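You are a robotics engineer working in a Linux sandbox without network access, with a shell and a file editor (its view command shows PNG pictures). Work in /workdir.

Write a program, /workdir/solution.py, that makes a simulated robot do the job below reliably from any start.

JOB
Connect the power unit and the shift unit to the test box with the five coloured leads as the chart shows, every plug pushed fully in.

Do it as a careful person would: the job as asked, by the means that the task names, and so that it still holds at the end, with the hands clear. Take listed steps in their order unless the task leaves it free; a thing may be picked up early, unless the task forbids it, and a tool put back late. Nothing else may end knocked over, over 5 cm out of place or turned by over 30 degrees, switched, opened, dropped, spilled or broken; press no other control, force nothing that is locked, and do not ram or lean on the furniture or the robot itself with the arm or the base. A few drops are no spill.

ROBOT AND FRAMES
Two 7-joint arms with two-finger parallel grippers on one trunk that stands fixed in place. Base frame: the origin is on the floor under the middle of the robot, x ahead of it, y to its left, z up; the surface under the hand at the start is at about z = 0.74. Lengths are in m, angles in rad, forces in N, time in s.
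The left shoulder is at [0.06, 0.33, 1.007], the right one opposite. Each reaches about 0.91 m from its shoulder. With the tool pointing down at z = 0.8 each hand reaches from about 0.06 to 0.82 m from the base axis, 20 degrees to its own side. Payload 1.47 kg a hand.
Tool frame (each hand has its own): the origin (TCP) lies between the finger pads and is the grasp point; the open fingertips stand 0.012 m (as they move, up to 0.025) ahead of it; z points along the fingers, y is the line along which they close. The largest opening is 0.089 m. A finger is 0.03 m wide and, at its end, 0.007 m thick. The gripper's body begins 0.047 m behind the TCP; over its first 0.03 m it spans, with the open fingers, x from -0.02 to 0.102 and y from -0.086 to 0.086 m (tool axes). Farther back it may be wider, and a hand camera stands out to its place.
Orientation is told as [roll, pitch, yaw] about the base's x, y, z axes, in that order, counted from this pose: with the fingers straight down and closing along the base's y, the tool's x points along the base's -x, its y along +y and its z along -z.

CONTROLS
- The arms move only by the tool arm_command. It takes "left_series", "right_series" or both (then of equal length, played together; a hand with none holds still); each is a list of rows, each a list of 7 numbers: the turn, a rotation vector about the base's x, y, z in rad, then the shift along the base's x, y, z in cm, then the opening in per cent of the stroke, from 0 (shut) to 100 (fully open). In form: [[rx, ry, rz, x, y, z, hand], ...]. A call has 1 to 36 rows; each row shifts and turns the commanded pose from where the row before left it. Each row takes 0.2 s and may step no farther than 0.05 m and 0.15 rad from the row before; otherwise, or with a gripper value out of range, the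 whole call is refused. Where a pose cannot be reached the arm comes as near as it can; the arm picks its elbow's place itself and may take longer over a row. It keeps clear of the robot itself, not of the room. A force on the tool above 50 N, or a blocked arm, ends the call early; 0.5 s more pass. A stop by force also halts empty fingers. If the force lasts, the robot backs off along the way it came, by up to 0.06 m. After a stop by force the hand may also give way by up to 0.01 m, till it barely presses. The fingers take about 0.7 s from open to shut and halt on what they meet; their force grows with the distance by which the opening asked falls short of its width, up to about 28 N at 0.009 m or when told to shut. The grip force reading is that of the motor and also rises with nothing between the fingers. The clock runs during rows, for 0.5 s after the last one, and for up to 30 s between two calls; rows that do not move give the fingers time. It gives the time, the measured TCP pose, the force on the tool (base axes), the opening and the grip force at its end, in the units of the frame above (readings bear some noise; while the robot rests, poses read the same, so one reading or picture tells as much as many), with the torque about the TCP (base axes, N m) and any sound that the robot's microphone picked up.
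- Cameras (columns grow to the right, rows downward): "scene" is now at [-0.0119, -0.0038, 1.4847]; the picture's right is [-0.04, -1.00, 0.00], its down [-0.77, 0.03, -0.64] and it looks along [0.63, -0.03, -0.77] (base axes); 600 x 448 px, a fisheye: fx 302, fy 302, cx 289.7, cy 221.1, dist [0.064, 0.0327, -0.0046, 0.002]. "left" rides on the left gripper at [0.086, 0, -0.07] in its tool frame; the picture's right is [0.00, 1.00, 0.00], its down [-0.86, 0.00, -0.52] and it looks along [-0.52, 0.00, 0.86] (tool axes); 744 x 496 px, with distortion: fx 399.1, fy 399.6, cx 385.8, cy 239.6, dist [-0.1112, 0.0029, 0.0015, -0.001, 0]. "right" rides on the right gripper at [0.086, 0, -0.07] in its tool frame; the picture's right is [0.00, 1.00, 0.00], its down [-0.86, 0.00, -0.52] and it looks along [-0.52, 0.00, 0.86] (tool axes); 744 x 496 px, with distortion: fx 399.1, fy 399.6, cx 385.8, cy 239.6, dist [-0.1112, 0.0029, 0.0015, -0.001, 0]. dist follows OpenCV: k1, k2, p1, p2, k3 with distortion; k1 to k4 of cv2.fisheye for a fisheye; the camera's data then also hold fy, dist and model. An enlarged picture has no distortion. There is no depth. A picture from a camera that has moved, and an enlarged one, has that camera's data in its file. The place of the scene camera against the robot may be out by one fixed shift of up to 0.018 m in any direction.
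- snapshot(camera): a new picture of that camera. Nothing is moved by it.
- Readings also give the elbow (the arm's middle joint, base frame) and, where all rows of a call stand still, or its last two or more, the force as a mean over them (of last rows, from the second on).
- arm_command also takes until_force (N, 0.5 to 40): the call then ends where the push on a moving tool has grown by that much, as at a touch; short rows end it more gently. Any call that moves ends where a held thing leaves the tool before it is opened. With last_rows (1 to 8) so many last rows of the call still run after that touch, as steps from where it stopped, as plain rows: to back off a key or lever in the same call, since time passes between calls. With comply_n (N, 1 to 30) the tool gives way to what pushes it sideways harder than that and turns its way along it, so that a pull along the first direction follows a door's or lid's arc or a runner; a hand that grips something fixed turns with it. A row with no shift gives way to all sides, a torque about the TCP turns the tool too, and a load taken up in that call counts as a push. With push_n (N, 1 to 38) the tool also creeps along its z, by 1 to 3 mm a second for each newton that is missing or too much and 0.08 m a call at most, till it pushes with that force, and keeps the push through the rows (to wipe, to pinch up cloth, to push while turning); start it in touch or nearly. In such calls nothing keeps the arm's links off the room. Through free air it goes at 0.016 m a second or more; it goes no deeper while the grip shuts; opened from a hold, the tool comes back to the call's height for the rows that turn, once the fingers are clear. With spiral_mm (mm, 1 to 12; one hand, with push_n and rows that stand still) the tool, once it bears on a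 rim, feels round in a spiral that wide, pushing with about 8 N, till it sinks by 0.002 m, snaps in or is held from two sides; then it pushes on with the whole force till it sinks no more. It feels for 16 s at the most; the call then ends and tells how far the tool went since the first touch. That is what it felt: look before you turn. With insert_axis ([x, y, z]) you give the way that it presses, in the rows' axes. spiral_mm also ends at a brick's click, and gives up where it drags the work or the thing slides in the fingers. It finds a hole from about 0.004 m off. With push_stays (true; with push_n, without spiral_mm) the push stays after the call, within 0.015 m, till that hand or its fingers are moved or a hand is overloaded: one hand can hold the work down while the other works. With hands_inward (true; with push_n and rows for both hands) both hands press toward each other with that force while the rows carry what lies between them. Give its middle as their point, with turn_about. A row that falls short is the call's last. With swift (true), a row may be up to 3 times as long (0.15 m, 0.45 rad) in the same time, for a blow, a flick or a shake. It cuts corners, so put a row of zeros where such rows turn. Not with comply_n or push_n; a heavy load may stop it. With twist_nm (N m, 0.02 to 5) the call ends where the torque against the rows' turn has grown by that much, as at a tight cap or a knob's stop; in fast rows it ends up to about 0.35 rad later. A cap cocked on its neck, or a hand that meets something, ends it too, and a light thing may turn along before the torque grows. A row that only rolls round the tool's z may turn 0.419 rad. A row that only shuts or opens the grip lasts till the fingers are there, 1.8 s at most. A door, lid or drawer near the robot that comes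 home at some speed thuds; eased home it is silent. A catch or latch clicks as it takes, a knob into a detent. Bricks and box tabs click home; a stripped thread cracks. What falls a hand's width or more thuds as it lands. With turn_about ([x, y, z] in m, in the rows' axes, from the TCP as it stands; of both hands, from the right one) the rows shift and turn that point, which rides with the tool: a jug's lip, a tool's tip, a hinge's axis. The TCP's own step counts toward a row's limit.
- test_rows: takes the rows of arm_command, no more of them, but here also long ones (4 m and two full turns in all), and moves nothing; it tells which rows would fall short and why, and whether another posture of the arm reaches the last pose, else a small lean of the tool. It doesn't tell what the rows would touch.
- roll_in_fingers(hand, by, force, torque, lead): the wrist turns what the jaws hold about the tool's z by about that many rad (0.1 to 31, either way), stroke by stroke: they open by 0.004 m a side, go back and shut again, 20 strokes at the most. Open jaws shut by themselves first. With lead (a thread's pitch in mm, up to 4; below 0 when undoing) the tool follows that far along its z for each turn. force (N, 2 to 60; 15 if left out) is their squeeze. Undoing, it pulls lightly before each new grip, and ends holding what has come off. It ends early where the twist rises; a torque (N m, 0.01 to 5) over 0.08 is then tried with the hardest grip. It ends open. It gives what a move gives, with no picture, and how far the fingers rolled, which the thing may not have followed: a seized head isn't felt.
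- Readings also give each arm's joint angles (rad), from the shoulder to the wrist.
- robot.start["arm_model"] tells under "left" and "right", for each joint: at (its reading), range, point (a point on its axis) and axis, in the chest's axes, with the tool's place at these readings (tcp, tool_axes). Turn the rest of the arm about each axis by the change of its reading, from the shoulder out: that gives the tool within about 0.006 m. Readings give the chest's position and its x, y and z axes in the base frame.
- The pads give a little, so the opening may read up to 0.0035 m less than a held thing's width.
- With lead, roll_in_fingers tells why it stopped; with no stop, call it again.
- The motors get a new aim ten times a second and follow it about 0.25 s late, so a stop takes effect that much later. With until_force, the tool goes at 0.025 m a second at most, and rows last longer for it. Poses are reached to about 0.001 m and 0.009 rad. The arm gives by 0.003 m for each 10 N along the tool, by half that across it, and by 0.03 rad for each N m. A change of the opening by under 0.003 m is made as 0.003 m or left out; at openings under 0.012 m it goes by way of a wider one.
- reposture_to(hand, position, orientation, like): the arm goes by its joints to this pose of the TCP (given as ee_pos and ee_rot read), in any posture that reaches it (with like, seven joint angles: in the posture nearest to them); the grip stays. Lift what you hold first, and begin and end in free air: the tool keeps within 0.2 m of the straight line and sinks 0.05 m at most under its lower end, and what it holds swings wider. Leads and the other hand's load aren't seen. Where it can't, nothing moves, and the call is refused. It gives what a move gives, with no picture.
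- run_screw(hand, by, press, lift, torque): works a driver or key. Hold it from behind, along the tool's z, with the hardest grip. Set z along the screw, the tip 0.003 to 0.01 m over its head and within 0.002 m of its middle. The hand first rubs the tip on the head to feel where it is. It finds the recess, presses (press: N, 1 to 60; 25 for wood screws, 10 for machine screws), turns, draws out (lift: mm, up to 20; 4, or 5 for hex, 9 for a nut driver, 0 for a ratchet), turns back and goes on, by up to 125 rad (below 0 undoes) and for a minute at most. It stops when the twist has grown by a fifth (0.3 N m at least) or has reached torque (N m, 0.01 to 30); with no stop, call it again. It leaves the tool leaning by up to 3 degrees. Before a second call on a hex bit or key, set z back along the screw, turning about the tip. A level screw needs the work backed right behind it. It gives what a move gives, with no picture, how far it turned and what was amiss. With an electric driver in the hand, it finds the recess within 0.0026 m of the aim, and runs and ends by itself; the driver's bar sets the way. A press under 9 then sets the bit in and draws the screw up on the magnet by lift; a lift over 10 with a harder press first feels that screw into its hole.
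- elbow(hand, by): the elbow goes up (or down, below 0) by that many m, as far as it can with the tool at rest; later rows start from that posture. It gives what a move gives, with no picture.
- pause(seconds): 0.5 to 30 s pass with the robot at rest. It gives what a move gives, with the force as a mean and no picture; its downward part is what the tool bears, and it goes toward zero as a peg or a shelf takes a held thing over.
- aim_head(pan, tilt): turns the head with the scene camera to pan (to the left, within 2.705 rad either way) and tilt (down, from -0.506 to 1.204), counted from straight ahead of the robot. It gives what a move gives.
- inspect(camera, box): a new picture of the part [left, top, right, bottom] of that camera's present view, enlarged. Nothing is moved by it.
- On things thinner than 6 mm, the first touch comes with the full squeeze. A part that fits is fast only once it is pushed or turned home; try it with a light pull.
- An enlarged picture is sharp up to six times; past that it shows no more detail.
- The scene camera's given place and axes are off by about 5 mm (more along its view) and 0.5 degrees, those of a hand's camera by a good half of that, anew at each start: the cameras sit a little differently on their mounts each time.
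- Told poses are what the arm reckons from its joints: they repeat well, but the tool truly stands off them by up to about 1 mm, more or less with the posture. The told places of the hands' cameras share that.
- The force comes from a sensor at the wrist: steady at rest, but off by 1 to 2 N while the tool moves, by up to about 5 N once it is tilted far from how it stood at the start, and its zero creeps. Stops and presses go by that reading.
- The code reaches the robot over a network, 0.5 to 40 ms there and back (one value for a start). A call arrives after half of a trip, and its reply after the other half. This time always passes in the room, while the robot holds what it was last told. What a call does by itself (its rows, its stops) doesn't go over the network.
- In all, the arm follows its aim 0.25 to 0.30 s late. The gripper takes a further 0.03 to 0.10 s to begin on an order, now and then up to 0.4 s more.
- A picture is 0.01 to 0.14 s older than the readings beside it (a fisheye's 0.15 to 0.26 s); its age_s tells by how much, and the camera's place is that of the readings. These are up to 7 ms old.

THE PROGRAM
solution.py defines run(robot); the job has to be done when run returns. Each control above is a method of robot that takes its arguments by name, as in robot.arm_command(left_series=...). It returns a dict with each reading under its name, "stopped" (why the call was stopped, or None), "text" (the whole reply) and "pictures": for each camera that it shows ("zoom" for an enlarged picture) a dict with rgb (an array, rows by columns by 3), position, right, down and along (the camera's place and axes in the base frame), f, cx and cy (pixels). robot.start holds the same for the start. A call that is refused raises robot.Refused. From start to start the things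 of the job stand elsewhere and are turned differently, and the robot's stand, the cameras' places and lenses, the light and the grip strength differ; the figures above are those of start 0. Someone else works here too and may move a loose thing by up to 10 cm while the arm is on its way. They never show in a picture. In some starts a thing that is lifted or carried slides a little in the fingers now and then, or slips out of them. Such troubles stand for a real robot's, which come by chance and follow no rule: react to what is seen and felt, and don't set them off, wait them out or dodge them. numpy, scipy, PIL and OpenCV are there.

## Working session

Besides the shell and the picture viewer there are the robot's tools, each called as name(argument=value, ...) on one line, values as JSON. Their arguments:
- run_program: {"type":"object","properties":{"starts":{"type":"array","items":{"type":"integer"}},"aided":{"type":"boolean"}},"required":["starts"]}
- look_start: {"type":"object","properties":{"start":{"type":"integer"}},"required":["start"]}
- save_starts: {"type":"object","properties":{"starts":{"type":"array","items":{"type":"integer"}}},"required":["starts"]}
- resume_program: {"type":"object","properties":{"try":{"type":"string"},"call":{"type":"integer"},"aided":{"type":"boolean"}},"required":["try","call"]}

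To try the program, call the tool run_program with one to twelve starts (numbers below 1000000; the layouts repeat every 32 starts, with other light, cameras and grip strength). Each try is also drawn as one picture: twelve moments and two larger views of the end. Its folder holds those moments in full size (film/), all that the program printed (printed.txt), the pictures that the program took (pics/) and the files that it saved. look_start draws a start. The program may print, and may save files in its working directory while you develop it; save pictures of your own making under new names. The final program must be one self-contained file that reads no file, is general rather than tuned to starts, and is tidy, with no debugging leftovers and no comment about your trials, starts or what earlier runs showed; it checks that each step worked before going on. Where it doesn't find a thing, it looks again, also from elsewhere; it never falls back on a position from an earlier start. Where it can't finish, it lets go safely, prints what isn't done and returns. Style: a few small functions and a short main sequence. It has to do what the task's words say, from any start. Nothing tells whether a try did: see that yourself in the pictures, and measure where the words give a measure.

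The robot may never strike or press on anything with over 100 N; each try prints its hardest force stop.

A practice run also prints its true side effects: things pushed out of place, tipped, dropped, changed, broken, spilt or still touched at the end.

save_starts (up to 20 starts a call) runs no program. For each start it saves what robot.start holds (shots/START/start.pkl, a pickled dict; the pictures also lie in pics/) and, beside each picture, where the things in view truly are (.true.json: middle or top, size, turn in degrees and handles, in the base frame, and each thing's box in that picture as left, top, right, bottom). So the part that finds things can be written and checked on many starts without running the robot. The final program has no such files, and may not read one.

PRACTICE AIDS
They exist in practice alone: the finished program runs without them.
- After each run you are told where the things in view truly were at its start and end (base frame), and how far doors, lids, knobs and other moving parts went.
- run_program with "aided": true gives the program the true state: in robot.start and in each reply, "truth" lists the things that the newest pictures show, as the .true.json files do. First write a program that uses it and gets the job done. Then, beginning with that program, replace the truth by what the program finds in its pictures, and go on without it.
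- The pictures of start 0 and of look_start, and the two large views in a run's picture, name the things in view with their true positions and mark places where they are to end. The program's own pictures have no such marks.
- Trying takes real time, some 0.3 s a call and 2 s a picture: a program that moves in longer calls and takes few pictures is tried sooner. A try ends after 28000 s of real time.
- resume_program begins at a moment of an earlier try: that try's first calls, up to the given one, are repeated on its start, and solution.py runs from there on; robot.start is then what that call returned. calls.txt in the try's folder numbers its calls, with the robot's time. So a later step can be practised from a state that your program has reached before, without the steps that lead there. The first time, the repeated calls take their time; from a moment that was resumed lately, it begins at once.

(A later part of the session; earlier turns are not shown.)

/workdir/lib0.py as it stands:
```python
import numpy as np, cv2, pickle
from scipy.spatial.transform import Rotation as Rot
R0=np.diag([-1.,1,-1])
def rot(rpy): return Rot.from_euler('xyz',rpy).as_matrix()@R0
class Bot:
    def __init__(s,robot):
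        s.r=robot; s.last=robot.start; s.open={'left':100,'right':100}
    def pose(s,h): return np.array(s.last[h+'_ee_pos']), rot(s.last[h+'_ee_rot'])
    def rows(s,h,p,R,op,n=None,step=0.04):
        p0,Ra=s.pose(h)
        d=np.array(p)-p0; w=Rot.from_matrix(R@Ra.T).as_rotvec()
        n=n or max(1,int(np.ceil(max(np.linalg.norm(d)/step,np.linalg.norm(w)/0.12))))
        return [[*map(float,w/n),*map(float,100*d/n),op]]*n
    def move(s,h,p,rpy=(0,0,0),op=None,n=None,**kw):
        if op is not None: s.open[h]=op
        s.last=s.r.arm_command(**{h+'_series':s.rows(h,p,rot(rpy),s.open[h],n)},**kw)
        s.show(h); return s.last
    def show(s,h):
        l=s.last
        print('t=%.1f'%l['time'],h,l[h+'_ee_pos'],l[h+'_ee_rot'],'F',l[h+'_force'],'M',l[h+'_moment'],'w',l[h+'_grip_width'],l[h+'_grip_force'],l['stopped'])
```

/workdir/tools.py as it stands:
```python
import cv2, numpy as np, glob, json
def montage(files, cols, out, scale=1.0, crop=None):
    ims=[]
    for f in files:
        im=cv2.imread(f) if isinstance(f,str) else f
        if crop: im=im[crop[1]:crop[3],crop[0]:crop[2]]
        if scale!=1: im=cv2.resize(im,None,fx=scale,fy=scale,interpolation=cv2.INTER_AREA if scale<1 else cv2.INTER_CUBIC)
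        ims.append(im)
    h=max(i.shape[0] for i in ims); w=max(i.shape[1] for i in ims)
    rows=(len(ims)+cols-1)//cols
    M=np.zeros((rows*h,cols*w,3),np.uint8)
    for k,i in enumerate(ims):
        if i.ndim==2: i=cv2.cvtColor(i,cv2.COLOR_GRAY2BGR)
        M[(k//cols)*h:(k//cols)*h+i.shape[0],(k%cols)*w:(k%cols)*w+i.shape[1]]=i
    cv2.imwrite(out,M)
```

run_program(starts=[0])

```text
start 0: the program ran to its end; ended at 8 s after 12 calls; force stops 0; side effects: none; picture: runs/003_start0/film.png
truly, at the start (base frame, m): red lead middle [0.301, 0.169, 0.743]; red plug middle [0.395, 0.248, 0.747], turned -63.0 degrees; red plug middle [0.42, 0.198, 0.747], turned -63.0 degrees; yellow lead middle [0.288, 0.06, 0.743]; yellow plug middle [0.387, 0.133, 0.747], turned -66.0 degrees; yellow plug middle [0.407, 0.082, 0.747], turned -68.0 degrees; blue lead middle [0.29, 0.006, 0.745]; blue plug middle [0.397, -0.049, 0.747], turned -101.0 degrees; blue plug middle [0.416, 0.003, 0.747], turned -104.0 degrees; white lead middle [0.287, -0.145, 0.743]; white plug middle [0.409, -0.159, 0.747], turned -83.0 degrees; white plug middle [0.402, -0.103, 0.747], turned -83.0 degrees; black lead middle [0.271, -0.28, 0.743]; black plug middle [0.394, -0.271, 0.747], turned -73.0 degrees; black plug middle [0.377, -0.218, 0.747], turned -73.0 degrees
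truly, at the end (base frame, m): red lead middle [0.301, 0.169, 0.743]; red plug middle [0.395, 0.248, 0.747], turned -63.0 degrees; red plug middle [0.42, 0.198, 0.747], turned -63.0 degrees; yellow lead middle [0.288, 0.06, 0.743]; yellow plug middle [0.387, 0.133, 0.747], turned -66.0 degrees; yellow plug middle [0.407, 0.082, 0.747], turned -68.0 degrees; blue lead middle [0.29, 0.006, 0.745]; blue plug middle [0.397, -0.049, 0.747], turned -101.0 degrees; blue plug middle [0.416, 0.003, 0.747], turned -104.0 degrees; white lead middle [0.287, -0.145, 0.743]; white plug middle [0.409, -0.159, 0.747], turned -83.0 degrees; white plug middle [0.402, -0.103, 0.747], turned -83.0 degrees; black lead middle [0.271, -0.28, 0.743]; black plug middle [0.394, -0.271, 0.747], turned -73.0 degrees; black plug middle [0.377, -0.218, 0.747], turned -73.0 degrees
t=1.6 right [0.3799, -0.1899, 0.8401] [-0.003, -0.503, 0.004] F [0.2, 0.1, -0.5] M [-0.01, 0.0, 0.0] w 0.0888 0.1 None
time: 1.6
left_ee_pos: [0.43, 0.1705, 1.0687]
left_ee_rot: [0.0, 0.0, 0.0]
left_force: [0.0, 0.0, -0.1]
left_moment: [0.01, 0.0, 0.0]
left_grip_width: 0.0888
left_grip_force: 0.1
left_joint angles: [0.688, -0.267, -0.243, 2.018, -0.065, 1.384, -2.676]
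left_elbow: [0.046, 0.3579, 1.303]
right_ee_pos: [0.3799, -0.1899, 0.8401]
right_ee_rot: [-0.003, -0.503, 0.004]
right_force: [0.2, 0.1, -0.5]
right_moment: [-0.01, 0.0, 0.0]
right_grip_width: 0.0888
right_grip_force: 0.1
right_joint angles: [0.997, -0.398, -0.667, 2.878, -1.388, 0.398, -1.564]
right_elbow: [0.0461, -0.4111, 1.2932]
right joints allow a turn about the tool's z of: [4.712, -1.396]
chest position: [-0.0, -0.0001, 1.007]
chest axes: [[1.0, -0.0001, -0.0001], [0.0001, 1.0, -0.0001], [0.0001, 0.0001, 1.0]]
head pan, tilt: [-0.042, 0.883]
dict_keys(['stopped', 'text', 'time', 'left_ee_pos', 'left_ee_rot', 'left_force', 'left_moment', 'left_grip_width', 'left_grip_force', 'left_joint angles', 'left_elbow', 'right_ee_pos', 'right_ee_rot', 'right_force', 'right_moment', 'right_grip_width', 'right_grip_force', 'right_joint angles', 'right_elbow', "right joints allow a turn about the tool's z of", 'chest position', 'chest axes', 'head pan, tilt', 'pictures']) dict_keys([])
taken
dict_keys(['stopped', 'text', 'taken', 'pictures'])
2.40 times; it has an f, cx and cy of its own
{'position': array([ 0.2713, -0.1908,  0.8598]), 'right': array([-0.0029,  1.    , -0.0022]), 'down': array([0.4999, 0.0033, 0.866 ]), 'along': array([ 0.8661,  0.0014, -0.5   ]), 'f': 957.2, 'cx': 334.9, 'cy': 350.0, 'age_s': 0.123, 'rgb': (500, 744, 3)}
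t=3.5 left [0.3797, 0.2104, 0.8394] [0.0, -0.501, -0.002] F [0.2, 0.2, 0.2] M [-0.03, 0.04, -0.02] w 0.0888 0.1 None
t=5.0 left [0.3802, 0.2996, 0.95] [-0.003, -0.501, -0.002] F [0.0, 0.1, -0.1] M [-0.01, -0.01, -0.01] w 0.0888 0.1 None
t=6.7 right [0.3794, 0.0004, 0.8398] [0.0, -0.498, -0.004] F [0.0, 0.0, 0.5] M [0.0, 0.04, 0.01] w 0.0888 0.1 None
t=8.2 right [0.4203, -0.1308, 0.8299] [0.005, 0.002, -0.004] F [0.3, 0.0, -0.4] M [-0.02, 0.04, -0.01] w 0.0888 0.1 None
```

```bash
cd /workdir; ls -R runs/003_start0 | head -50; cat runs/003_start0/calls.txt
```

```text
runs/003_start0:
calls.txt
film
film.png
pics
printed.txt
solution.py

runs/003_start0/film:
00_0s.png
01_0s.png
02_0s.png
03_5s.png
04_5s.png
05_5s.png
06_5s.png
07_5s.png
08_5s.png
09_8s.png
10_8s.png
11_8s.png

runs/003_start0/pics:
000_left.json
000_left.png
000_right.json
000_right.png
000_scene.json
000_scene.png
002_right.json
002_right.png
003_zoom.json
003_zoom.png
005_zoom.json
005_zoom.png
009_zoom.json
009_zoom.png
011_zoom.json
011_zoom.png
012_zoom.json
012_zoom.png
013_zoom.json
013_zoom.png
1 1.6 s arm_command
2 1.6 s snapshot
3 1.6 s inspect
4 3.5 s arm_command
5 3.5 s inspect
6 5.0 s arm_command
7 6.7 s arm_command
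8 6.7 s inspect
9 8.2 s arm_command
10 8.3 s inspect
11 8.3 s inspect
12 8.3 s inspect
```

```bash
cd /workdir; python3 -c "
from tools import *
d='runs/003_start0/pics/'
montage([d+'002_right.png',d+'003_zoom.png',d+'005_zoom.png',d+'009_zoom.png',d+'011_zoom.png',d+'013_zoom.png'],2,'view/a.png')
"
```

```text
(no output)
```

View /workdir/view/a.png

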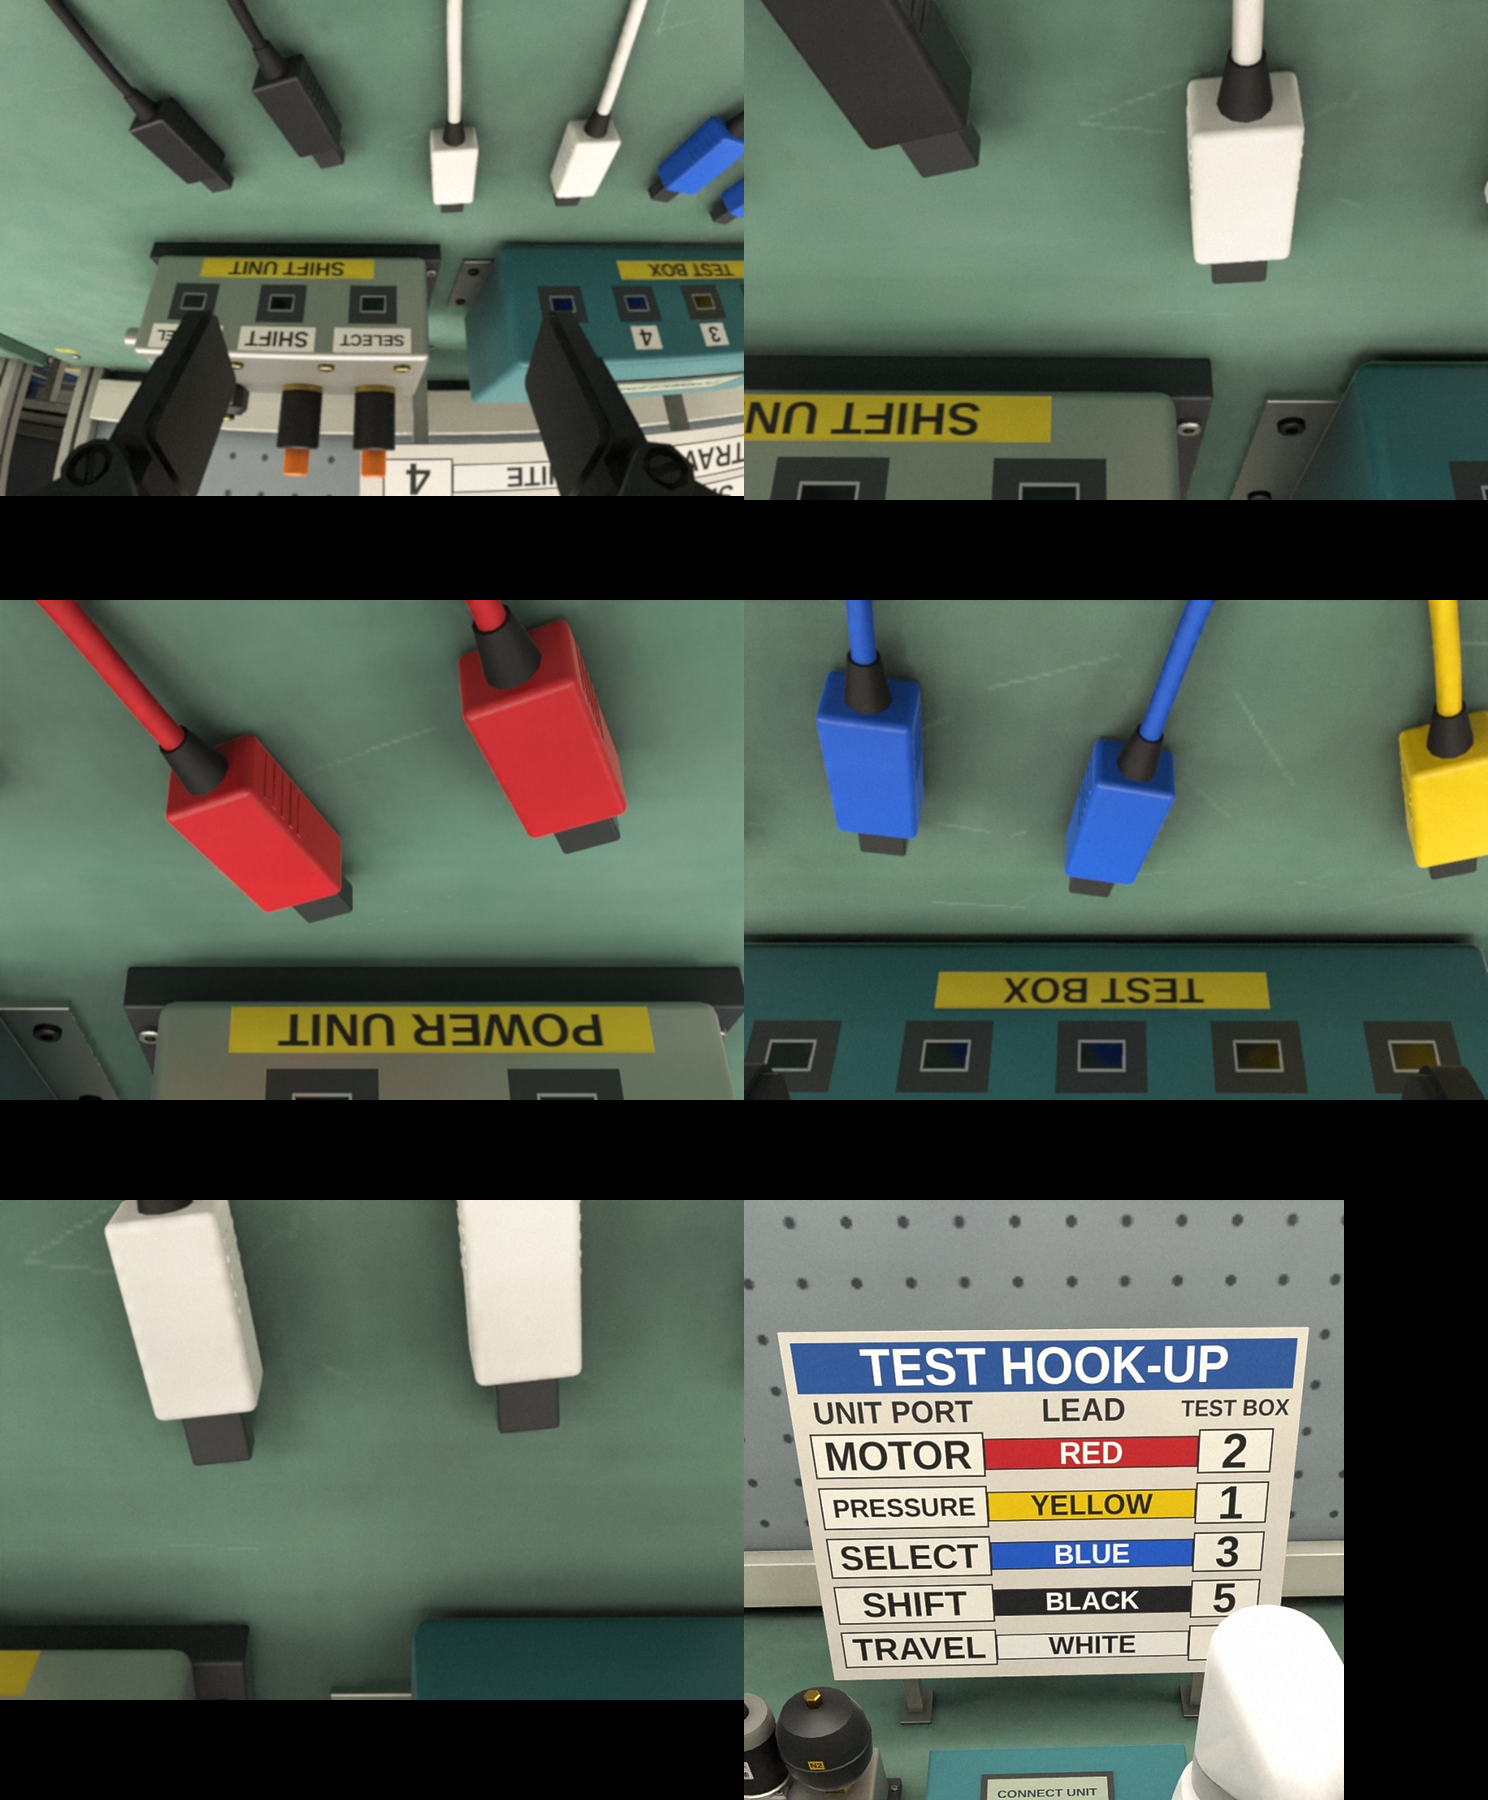

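```bash
cd /workdir; cat lib0.py > solution.py; cat >> solution.py <<'EOF'
def zoom(b,h,P,size):
    p,R=b.pose(h)
    pic=b.r.snapshot(camera=h)['pictures'][h]
    d=np.array(P)-pic['position']
    u=pic['cx']+pic['f']*(d@pic['right'])/(d@pic['along']); v=pic['cy']+pic['f']*(d@pic['down'])/(d@pic['along'])
    box=[int(u-size*1.5),int(v-size),int(u+size*1.5),int(v+size)]
    r=b.r.inspect(camera=h,box=box); print(box,r['text'])
def run(robot):
    b=Bot(robot)
    b.move('left',(0.38,0.30,0.95),(0,0,0))
    b.move('right',(0.42,0.0,0.84),(0,-0.6,0))
    zoom(b,'right',(0.47,0.0,0.775),41)
    zoom(b,'right',(0.47,0.0,0.775),150)
    b.move('right',(0.42,0.0,0.80),(0,-0.2,0))
    zoom(b,'right',(0.47,0.0,0.775),41)
    b.move('right',(0.44,0.0,0.87),(0,0,0))
    zoom(b,'right',(0.47,0.0,0.775),150)
    b.move('right',(0.42,-0.19,0.84),(0,-0.6,0))
    zoom(b,'right',(0.47,-0.19,0.775),41)
    zoom(b,'right',(0.47,-0.19,0.775),150)
    b.move('right',(0.44,-0.19,0.90),(0,0,0))
    zoom(b,'right',(0.47,-0.19,0.775),150)
    b.move('right',(0.36,-0.15,0.84),(0,0,0))
    zoom(b,'right',(0.409,-0.159,0.747),80)
    b.move('right',(0.40,-0.13,0.85),(0,0,1.0))
    b.move('right',(0.38,-0.10,0.81),(0,0,1.57))
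    zoom(b,'right',(0.402,-0.103,0.747),120)
    b.move('right',(0.36,-0.14,0.81),(0,0,1.57))
    zoom(b,'right',(0.402,-0.103,0.747),120)
    b.move('right',(0.38,-0.2,0.95),(0,0,0))
    b.move('left',(0.42,0.21,0.84),(0,-0.6,0))
    zoom(b,'left',(0.47,0.21,0.775),150)
    b.move('left',(0.38,0.21,0.90),(0,0,0))
    zoom(b,'left',(0.47,0.21,0.775),150)
EOF
```

```text
(no output)
```

run_program(starts=[0])

```text
start 0: the program ran to its end; ended at 24 s after 37 calls; force stops 0; side effects: none; picture: runs/004_start0/film.png
truly, at the start (base frame, m): red lead middle [0.301, 0.169, 0.743]; red plug middle [0.395, 0.248, 0.747], turned -63.0 degrees; red plug middle [0.42, 0.198, 0.747], turned -63.0 degrees; yellow lead middle [0.288, 0.06, 0.743]; yellow plug middle [0.387, 0.133, 0.747], turned -66.0 degrees; yellow plug middle [0.407, 0.082, 0.747], turned -68.0 degrees; blue lead middle [0.29, 0.006, 0.745]; blue plug middle [0.397, -0.049, 0.747], turned -101.0 degrees; blue plug middle [0.416, 0.003, 0.747], turned -104.0 degrees; white lead middle [0.287, -0.145, 0.743]; white plug middle [0.409, -0.159, 0.747], turned -83.0 degrees; white plug middle [0.402, -0.103, 0.747], turned -83.0 degrees; black lead middle [0.271, -0.28, 0.743]; black plug middle [0.394, -0.271, 0.747], turned -73.0 degrees; black plug middle [0.377, -0.218, 0.747], turned -73.0 degrees
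truly, at the end (base frame, m): red lead middle [0.301, 0.169, 0.743]; red plug middle [0.395, 0.248, 0.747], turned -63.0 degrees; red plug middle [0.42, 0.198, 0.747], turned -63.0 degrees; yellow lead middle [0.288, 0.06, 0.743]; yellow plug middle [0.387, 0.133, 0.747], turned -66.0 degrees; yellow plug middle [0.407, 0.082, 0.747], turned -68.0 degrees; blue lead middle [0.29, 0.006, 0.745]; blue plug middle [0.397, -0.049, 0.747], turned -101.0 degrees; blue plug middle [0.416, 0.003, 0.747], turned -104.0 degrees; white lead middle [0.287, -0.145, 0.743]; white plug middle [0.409, -0.159, 0.747], turned -83.0 degrees; white plug middle [0.402, -0.103, 0.747], turned -83.0 degrees; black lead middle [0.271, -0.28, 0.743]; black plug middle [0.394, -0.271, 0.747], turned -73.0 degrees; black plug middle [0.377, -0.218, 0.747], turned -73.0 degrees
t=1.6 left [0.3796, 0.2996, 0.95] [-0.002, -0.002, 0.0] F [-0.2, 0.1, 0.0] M [0.0, -0.01, 0.0] w 0.0888 0.0 None
t=3.5 right [0.4203, -0.0005, 0.8401] [-0.002, -0.6, 0.002] F [-0.2, -0.4, 0.0] M [0.05, -0.02, 0.05] w 0.0888 0.0 None
[327, 195, 450, 277] 6.02 times; it has an f, cx and cy of its own
[163, 87, 613, 387] 1.56 times; it has an f, cx and cy of its own
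t=4.9 right [0.4197, 0.0014, 0.8007] [0.0, -0.199, 0.0] F [0.3, -0.1, 0.5] M [0.01, 0.06, 0.01] w 0.0888 0.3 None
[323, 342, 446, 424] 5.81 times; it has an f, cx and cy of its own
t=6.0 right [0.4395, -0.0007, 0.87] [0.002, -0.002, 0.0] F [0.3, -0.4, 0.1] M [0.04, 0.06, 0.01] w 0.0888 0.1 None
[162, 116, 612, 416] 1.55 times; it has an f, cx and cy of its own
t=8.4 right [0.4213, -0.1903, 0.8402] [0.0, -0.597, 0.002] F [0.7, -0.5, 0.4] M [0.06, 0.13, 0.03] w 0.0888 0.1 None
[326, 194, 449, 276] 6.02 times; it has an f, cx and cy of its own
[161, 85, 611, 385] 1.56 times; it has an f, cx and cy of its own
t=10.1 right [0.4392, -0.1893, 0.9] [-0.005, -0.003, 0.0] F [0.2, -0.1, -0.2] M [0.02, 0.03, -0.01] w 0.0888 0.1 None
[161, 86, 611, 386] 1.56 times; it has an f, cx and cy of its own
t=11.2 right [0.3605, -0.1501, 0.8401] [0.0, -0.002, -0.002] F [0.0, -0.4, 0.3] M [0.05, 0.01, 0.0] w 0.0888 0.1 None
[249, 217, 489, 377] 3.03 times; it has an f, cx and cy of its own
t=14.4 right [0.3991, -0.1304, 0.8489] [0.003, 0.004, 0.995] F [0.1, -0.2, 0.0] M [0.04, 0.02, 0.0] w 0.0888 0.0 None
t=16.0 right [0.3835, -0.106, 0.8178] [0.003, -0.005, 1.461] F [0.1, -0.2, 0.1] M [0.02, 0.03, 0.0] w 0.0888 0.0 None
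[164, 132, 524, 372] 1.98 times; it has an f, cx and cy of its own
t=16.8 right [0.3823, -0.1065, 0.8179] [0.002, -0.002, 1.461] F [0.1, 0.0, 0.0] M [0.0, 0.03, -0.01] w 0.0888 0.2 None
[161, 134, 521, 374] 1.98 times; it has an f, cx and cy of its own
t=19.9 right [0.3797, -0.2007, 0.9504] [0.002, -0.002, 0.002] F [0.1, 0.0, -0.2] M [0.0, 0.02, 0.0] w 0.0888 0.0 None
t=22.1 left [0.4208, 0.2102, 0.8408] [0.0, -0.602, 0.0] F [-0.1, 0.0, 0.1] M [0.01, 0.01, -0.01] w 0.0888 0.0 None
[159, 86, 609, 386] 1.56 times; it has an f, cx and cy of its own
t=23.9 left [0.3786, 0.2108, 0.8999] [-0.001, 0.0, -0.005] F [0.2, 0.1, -0.5] M [-0.01, 0.04, 0.0] w 0.0888 0.2 None
[159, 169, 609, 469] 1.52 times; it has an f, cx and cy of its own
```

```bash
cd /workdir; ls runs/004_start0/pics/*.png; python3 -c "
from tools import *
fs=sorted(glob.glob('runs/004_start0/pics/*zoom.png'))
print(fs)
montage([cv2.imread(f)[::-1,::-1].copy() for f in fs[:6]],2,'view/a.png')
montage([cv2.imread(f)[::-1,::-1].copy() for f in fs[6:]],2,'view/b.png')
"
```

```text
runs/004_start0/pics/000_left.png
runs/004_start0/pics/000_right.png
runs/004_start0/pics/000_scene.png
runs/004_start0/pics/003_right.png
runs/004_start0/pics/004_zoom.png
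runs/004_start0/pics/005_right.png
runs/004_start0/pics/006_zoom.png
runs/004_start0/pics/008_right.png
runs/004_start0/pics/009_zoom.png
runs/004_start0/pics/012_right.png
runs/004_start0/pics/013_zoom.png
runs/004_start0/pics/015_right.png
runs/004_start0/pics/016_zoom.png
runs/004_start0/pics/017_right.png
runs/004_start0/pics/018_zoom.png
runs/004_start0/pics/020_right.png
runs/004_start0/pics/021_zoom.png
runs/004_start0/pics/024_right.png
runs/004_start0/pics/025_zoom.png
runs/004_start0/pics/028_right.png
runs/004_start0/pics/029_zoom.png
runs/004_start0/pics/032_right.png
runs/004_start0/pics/033_zoom.png
runs/004_start0/pics/037_left.png
runs/004_start0/pics/038_zoom.png
runs/004_start0/pics/040_left.png
runs/004_start0/pics/041_zoom.png
['runs/004_start0/pics/004_zoom.png', 'runs/004_start0/pics/006_zoom.png', 'runs/004_start0/pics/009_zoom.png', 'runs/004_start0/pics/013_zoom.png', 'runs/004_start0/pics/016_zoom.png', 'runs/004_start0/pics/018_zoom.png', 'runs/004_start0/pics/021_zoom.png', 'runs/004_start0/pics/025_zoom.png', 'runs/004_start0/pics/029_zoom.png', 'runs/004_start0/pics/033_zoom.png', 'runs/004_start0/pics/038_zoom.png', 'runs/004_start0/pics/041_zoom.png']
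```

View /workdir/view/a.png

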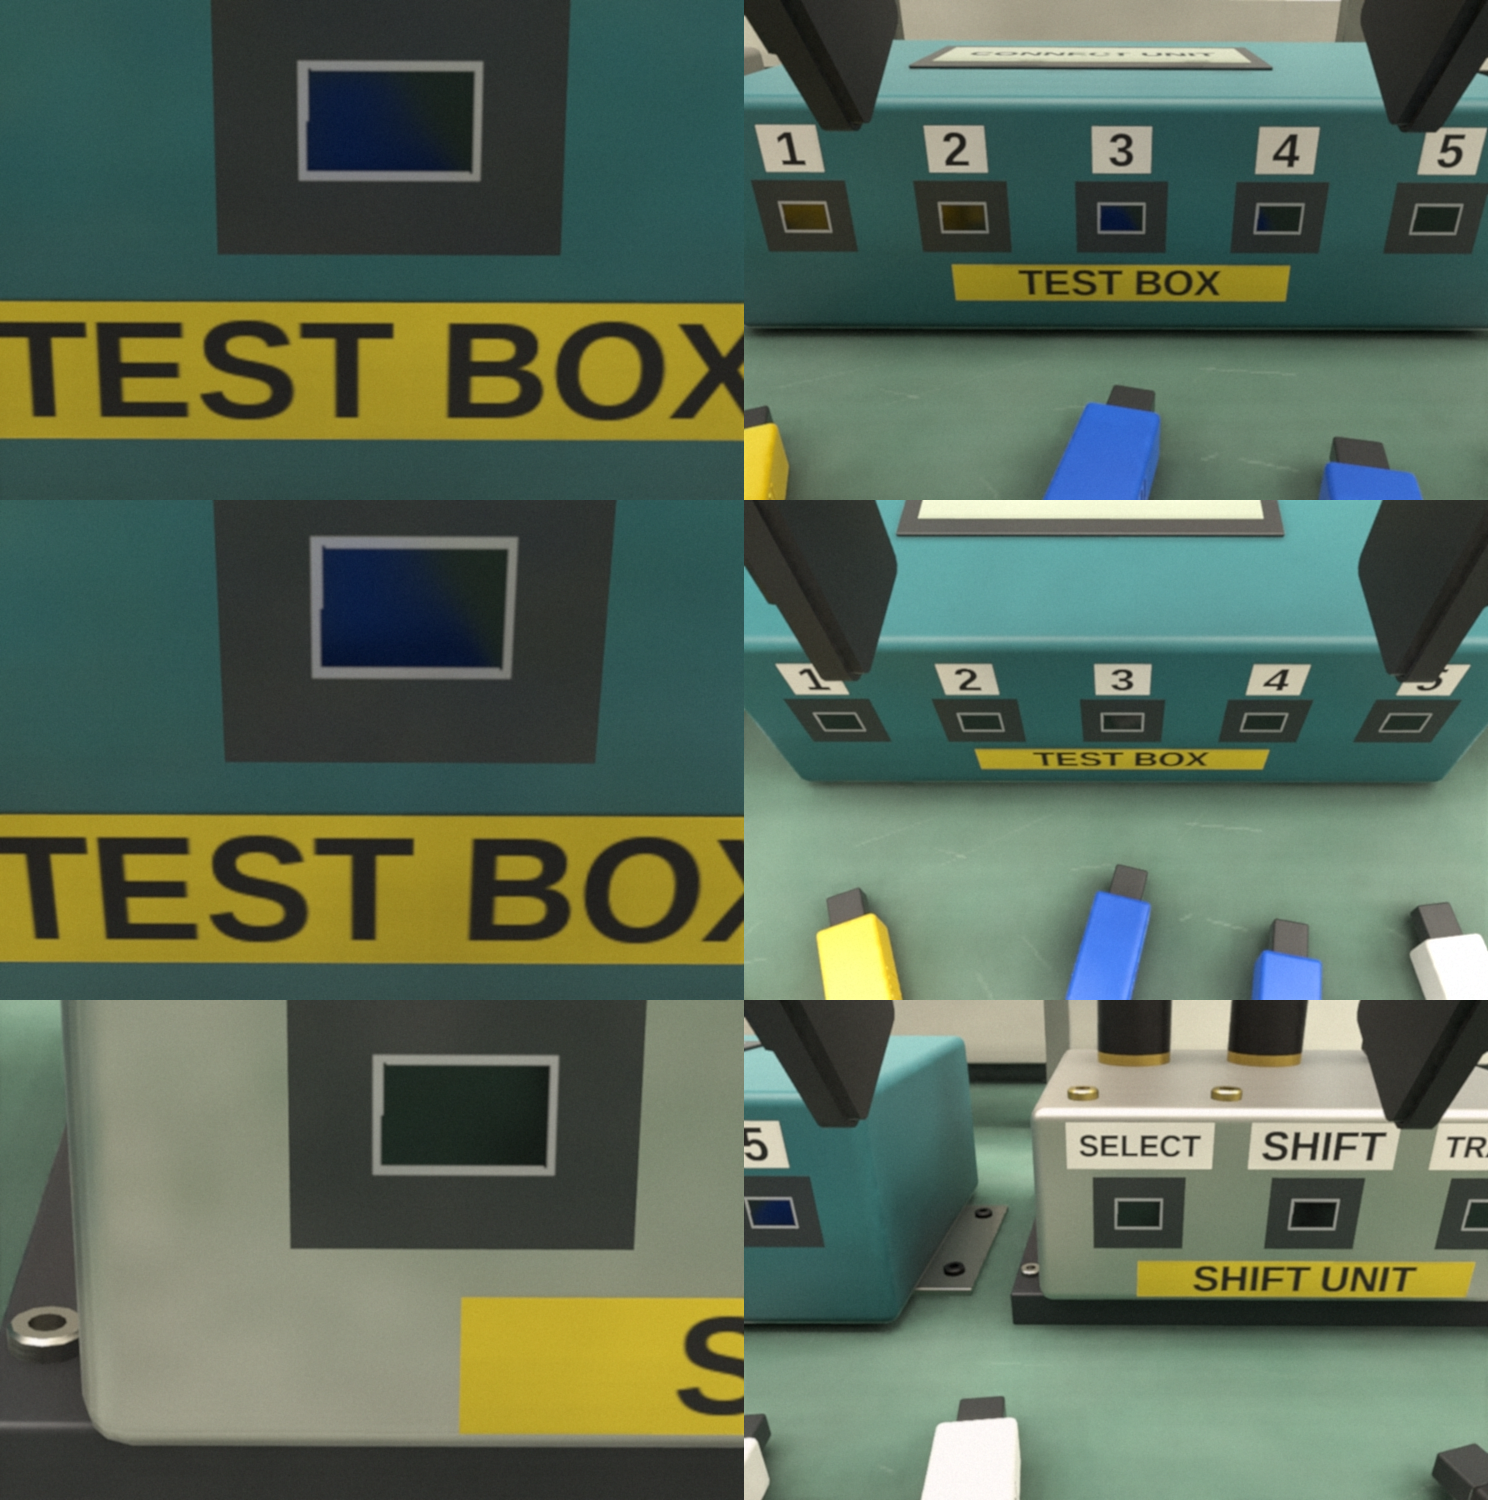

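View /workdir/view/b.png

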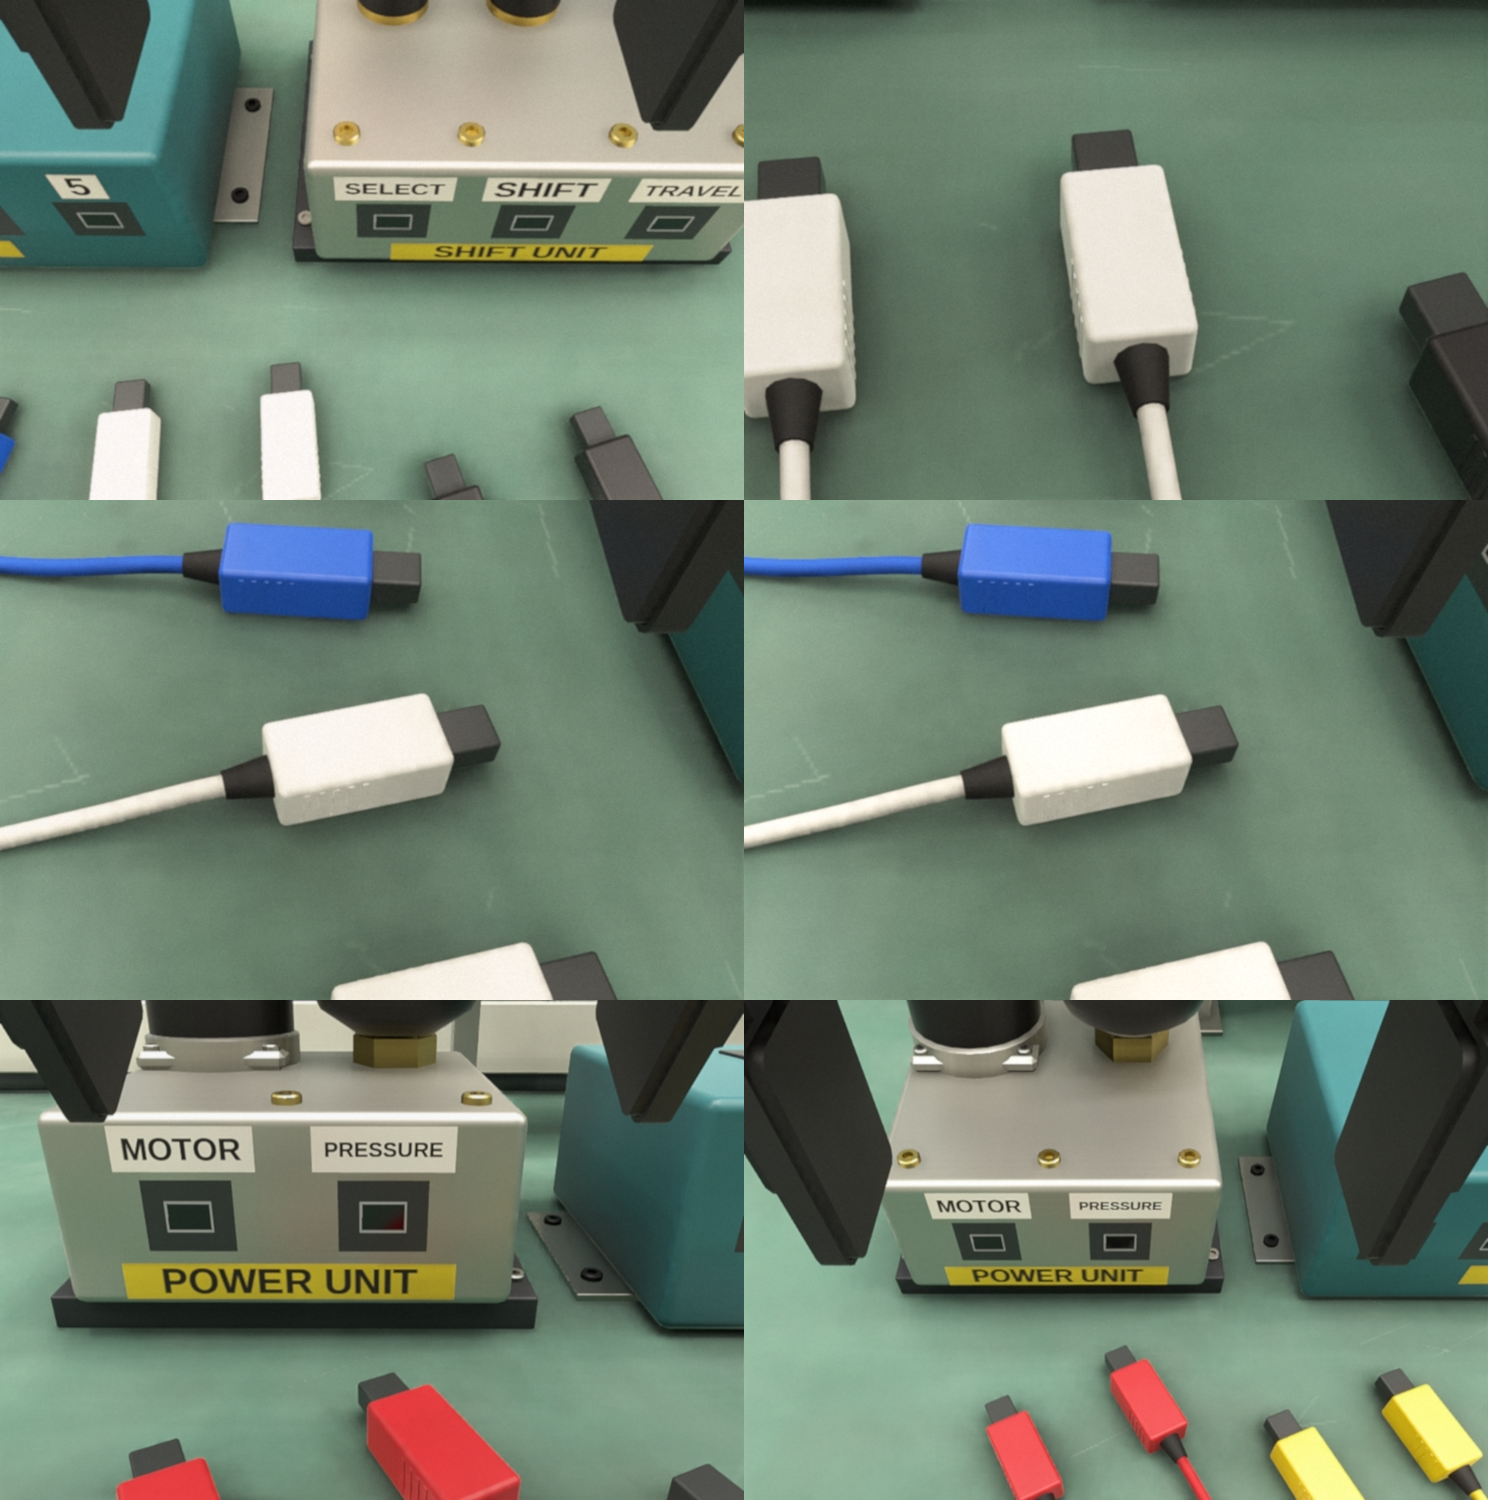

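```bash
cd /workdir; cat >> tools.py <<'EOF'
def load(f):
    p=json.load(open(f.replace('.png','.json')))
    p={k:(np.array(v) if isinstance(v,list) else v) for k,v in p.items()}
    p['rgb']=cv2.imread(f)[:,:,::-1].copy()
    return p
def ray(p,u,v,flip=False):
    if flip: u=p['rgb'].shape[1]-1-u; v=p['rgb'].shape[0]-1-v
    x=(u-p['cx'])/p['f']; y=(v-p['cy'])/p.get('fy',p['f'])
    if 'dist' in p:
        if p['model']=='fisheye': x,y=cv2.fisheye.undistortPoints(np.array([[[x,y]]]),np.eye(3),p['dist'])[0,0]
        else: x,y=cv2.undistortPoints(np.array([[[x,y]]]),np.eye(3),p['dist'])[0,0]
    d=p['along']+x*p['right']+y*p['down']
    return p['position'],d/np.linalg.norm(d)
def tri(rays):
    A=np.zeros((3,3));b=np.zeros(3)
    for o,d in rays:
        M=np.eye(3)-np.outer(d,d);A+=M;b+=M@o
    X=np.linalg.solve(A,b)
    return X,max(np.linalg.norm(np.cross(X-o,d)) for o,d in rays)
def onplane(r,ax,val):
    o,d=r; return o+d*(val-o[ax])/d[ax]
EOF
python3 -c "
from tools import *
np.set_printoptions(precision=4,suppress=True)
d='runs/004_start0/pics/'
a=load(d+'006_zoom.png');b=load(d+'013_zoom.png')
for pa,pb in zip([(61,217),(220,217),(377,218),(535,219),(692,220)],[(95,221),(237,221),(378,222),(520,222),(661,222)]):
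    print(tri([ray(a,*pa,True),ray(b,*pb,True)]))
X=0.4745
print('tb top',onplane(ray(a,377,100,True),0,X),'label',[onplane(ray(a,*q,True),0,X) for q in [(208,264),(546,266),(211,300),(542,302)]])
print('digit',[onplane(ray(a,*q,True),0,X) for q in [(347,126),(408,127),(348,173),(407,174)]])
print('bezel',[onplane(ray(a,*q,True),0,X) for q in [(331,182),(424,183),(333,252),(421,253)]])
z=load(d+'004_zoom.png')
print('rim',[onplane(ray(z,*q,True),0,X) for q in [(297,60),(484,61),(299,180),(481,181),(308,70),(474,71),(308,171),(472,172)]])
a=load(d+'018_zoom.png');b=load(d+'021_zoom.png')
for pa,pb in zip([(394,214),(570,214)],[(392,221),(532,222)]):
    print(tri([ray(a,*pa,True),ray(b,*pb,True)]))
X=0.4765
print('travel',onplane(ray(b,669,223,True),0,X),'top',onplane(ray(b,500,162,True),0,X),'label',[onplane(ray(a,*q,True),0,X) for q in [(393,261),(731,262),(393,296),(724,298)]])
a=load(d+'038_zoom.png');b=load(d+'041_zoom.png')
for pa,pb in zip([(189,216),(383,217),(123,263),(455,264)],[(244,242),(376,242),(200,267),(424,267)]):
    print(tri([ray(a,*pa,True),ray(b,*pb,True)]))
X=0.474
print('top',onplane(ray(a,300,115,True),0,X),onplane(ray(a,123,297,True),0,X),onplane(ray(a,123,327,True),0,X))
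p=load(d+'029_zoom.png')
print('body top',[onplane(ray(p,*q,True),2,0.754) for q in [(262,225),(428,193),(276,297),(453,260)]])
print('nose top',[onplane(ray(p,*q,True),2,0.751) for q in [(438,212),(486,205),(500,241),(453,251)]])
print('boot',[onplane(ray(p,*q,True),2,0.747) for q in [(222,773),(225,799)] for q in [(q[0],q[1]-500)]])
p=load(d+'025_zoom.png')
print('body top',[onplane(ray(p,*q,True),2,0.754) for q in [(316,172),(418,165),(341,335),(454,322)]])
print('nose top',[onplane(ray(p,*q,True),2,0.751) for q in [(328,132),(388,129)]])
"
```

```text
(array([0.4779, 0.0901, 0.7809]), np.float64(0.0007537773020826649))
(array([0.4779, 0.0438, 0.781 ]), np.float64(0.0006085109887924194))
(array([ 0.4775, -0.0018,  0.7809]), np.float64(0.0005407914491378051))
(array([ 0.4778, -0.0479,  0.7805]), np.float64(0.00048105371120348993))
(array([ 0.478 , -0.0937,  0.7802]), np.float64(0.0003913105068770725))
tb top [ 0.4745 -0.0013  0.8156] label [array([0.4745, 0.0486, 0.7674]), array([ 0.4745, -0.0513,  0.7668]), array([0.4745, 0.0491, 0.7552]), array([ 0.4745, -0.0515,  0.7546])]
digit [array([0.4745, 0.0068, 0.8087]), array([ 0.4745, -0.0096,  0.8084]), array([0.4745, 0.0067, 0.7955]), array([ 0.4745, -0.0096,  0.7952])]
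bezel [array([0.4745, 0.0115, 0.7929]), array([ 0.4745, -0.0144,  0.7926]), array([0.4745, 0.0116, 0.7713]), array([ 0.4745, -0.0142,  0.771 ])]
rim [array([0.4745, 0.0053, 0.7874]), array([ 0.4745, -0.0083,  0.7874]), array([0.4745, 0.0053, 0.7779]), array([ 0.4745, -0.0083,  0.7778]), array([0.4745, 0.0045, 0.7866]), array([ 0.4745, -0.0076,  0.7866]), array([0.4745, 0.0046, 0.7786]), array([ 0.4745, -0.0076,  0.7786])]
(array([ 0.4767, -0.1972,  0.7823]), np.float64(0.0005820590136355352))
(array([ 0.4765, -0.2476,  0.7824]), np.float64(0.0006371470573192194))
travel [ 0.4765 -0.298   0.7817] top [ 0.4765 -0.2306  0.8164] label [array([ 0.4765, -0.1965,  0.7674]), array([ 0.4765, -0.2966,  0.767 ]), array([ 0.4765, -0.1966,  0.7555]), array([ 0.4765, -0.2974,  0.7547])]
(array([0.4733, 0.2622, 0.7831]), np.float64(0.0005589721641741798))
(array([0.473 , 0.2071, 0.783 ]), np.float64(0.0005903832271544331))
(array([0.4733, 0.2838, 0.7681]), np.float64(0.0008957897104776491))
(array([0.4719, 0.186 , 0.7687]), np.float64(0.0005805647804500227))
top [0.474  0.2288 0.8119] [0.474  0.2851 0.7565] [0.474  0.2868 0.7459]
body top [array([ 0.381 , -0.0995,  0.754 ]), array([ 0.4166, -0.0952,  0.754 ]), array([ 0.3821, -0.1168,  0.754 ]), array([ 0.4181, -0.1122,  0.754 ])]
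nose top [array([ 0.4186, -0.0982,  0.751 ]), array([ 0.4292, -0.0975,  0.751 ]), array([ 0.4298, -0.1069,  0.751 ]), array([ 0.4196, -0.1082,  0.751 ])]
boot [array([ 0.3719, -0.1058,  0.747 ]), array([ 0.3721, -0.1121,  0.747 ])]
body top [array([ 0.4212, -0.1503,  0.754 ]), array([ 0.4228, -0.168 ,  0.754 ]), array([ 0.3866, -0.1542,  0.754 ]), array([ 0.3891, -0.1723,  0.754 ])]
nose top [array([ 0.4338, -0.1524,  0.751 ]), array([ 0.4345, -0.1633,  0.751 ])]
```

```bash
cd /workdir; cat >> lib0.py <<'EOF'
    def cmd(s,h,rows,**kw):
        s.last=s.r.arm_command(**{h+'_series':rows},**kw); s.show(h)
        extra=[l for l in s.last['text'].split('\n') if not l.startswith(('left','right','chest','head','time'))]
        if extra: print('   ',extra)
        return s.last
    def shift(s,h,d,n=1,op=None,**kw):
        if op is not None: s.open[h]=op
        return s.cmd(h,[[0,0,0,*[100*x/n for x in d],s.open[h]]]*n,**kw)
def zoom(b,h,P,size):
    pic=b.r.snapshot(camera=h)['pictures'][h]
    d=np.array(P)-pic['position']
    u=pic['cx']+pic['f']*(d@pic['right'])/(d@pic['along']); v=pic['cy']+pic['f']*(d@pic['down'])/(d@pic['along'])
    H,W=pic['rgb'].shape[:2]
    u=np.clip(u,size*1.5,W-size*1.5); v=np.clip(v,size,H-size)
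    box=[int(u-size*1.5),int(v-size),int(u+size*1.5),int(v+size)]
    r=b.r.inspect(camera=h,box=box); return r
EOF
cat lib0.py > solution.py; cat >> solution.py <<'EOF'
def run(robot):
    b=Bot(robot); h='right'
    for op in (0,20,35,50):
        b.move(h,(0.42,-0.35,0.775),(0,0,0),op=op)
        b.shift(h,(0,0,0),n=3)
        b.shift(h,(0,0,-0.02),n=10,until_force=3)
        b.shift(h,(0,0,0),n=3)
        b.shift(h,(0,0,0.02))
    b.move(h,(0.42,-0.35,0.85),(0,0,0),op=40)
    yaw=np.radians(7); a=np.array([np.cos(yaw),np.sin(yaw),0])
    c=np.array([0.409,-0.159,0.747])-0.010*a
    b.move(h,c+[0,0,0.06],(0,0,yaw))
    zoom(b,h,c,120)
    b.move(h,c+[0,0,0.020],(0,0,yaw))
    zoom(b,h,c,120)
    b.shift(h,(0,0,0),op=0)
    zoom(b,h,c+0.015*a,80)
    b.shift(h,(0,0,0.05),n=3)
    zoom(b,h,c+0.015*a+[0,0,0.05],80)
    S=np.array([0.475,-0.298,0.782])
    b.move(h,S+[-0.034-0.015,0,0.020],(0,0,0),n=10)
    r=zoom(b,h,S,80); print(r.get('truth'))
    zoom(b,'scene',S,60)
    b.shift(h,(0.025,0,0),n=12,until_force=3)
    zoom(b,h,S,80)
    r=b.shift(h,(0,0,0),n=2,push_n=25,spiral_mm=5,insert_axis=[1,0,0]); print(r['text'])
    zoom(b,h,S,80)
    b.shift(h,(-0.003,0,0),n=3,until_force=5)
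    b.shift(h,(0,0,0),op=40)
    b.shift(h,(0,0,0.05),n=3)
    r=zoom(b,h,S,80); print(r.get('truth'))
    zoom(b,'scene',S,60)
EOF
```

```text
(no output)
```

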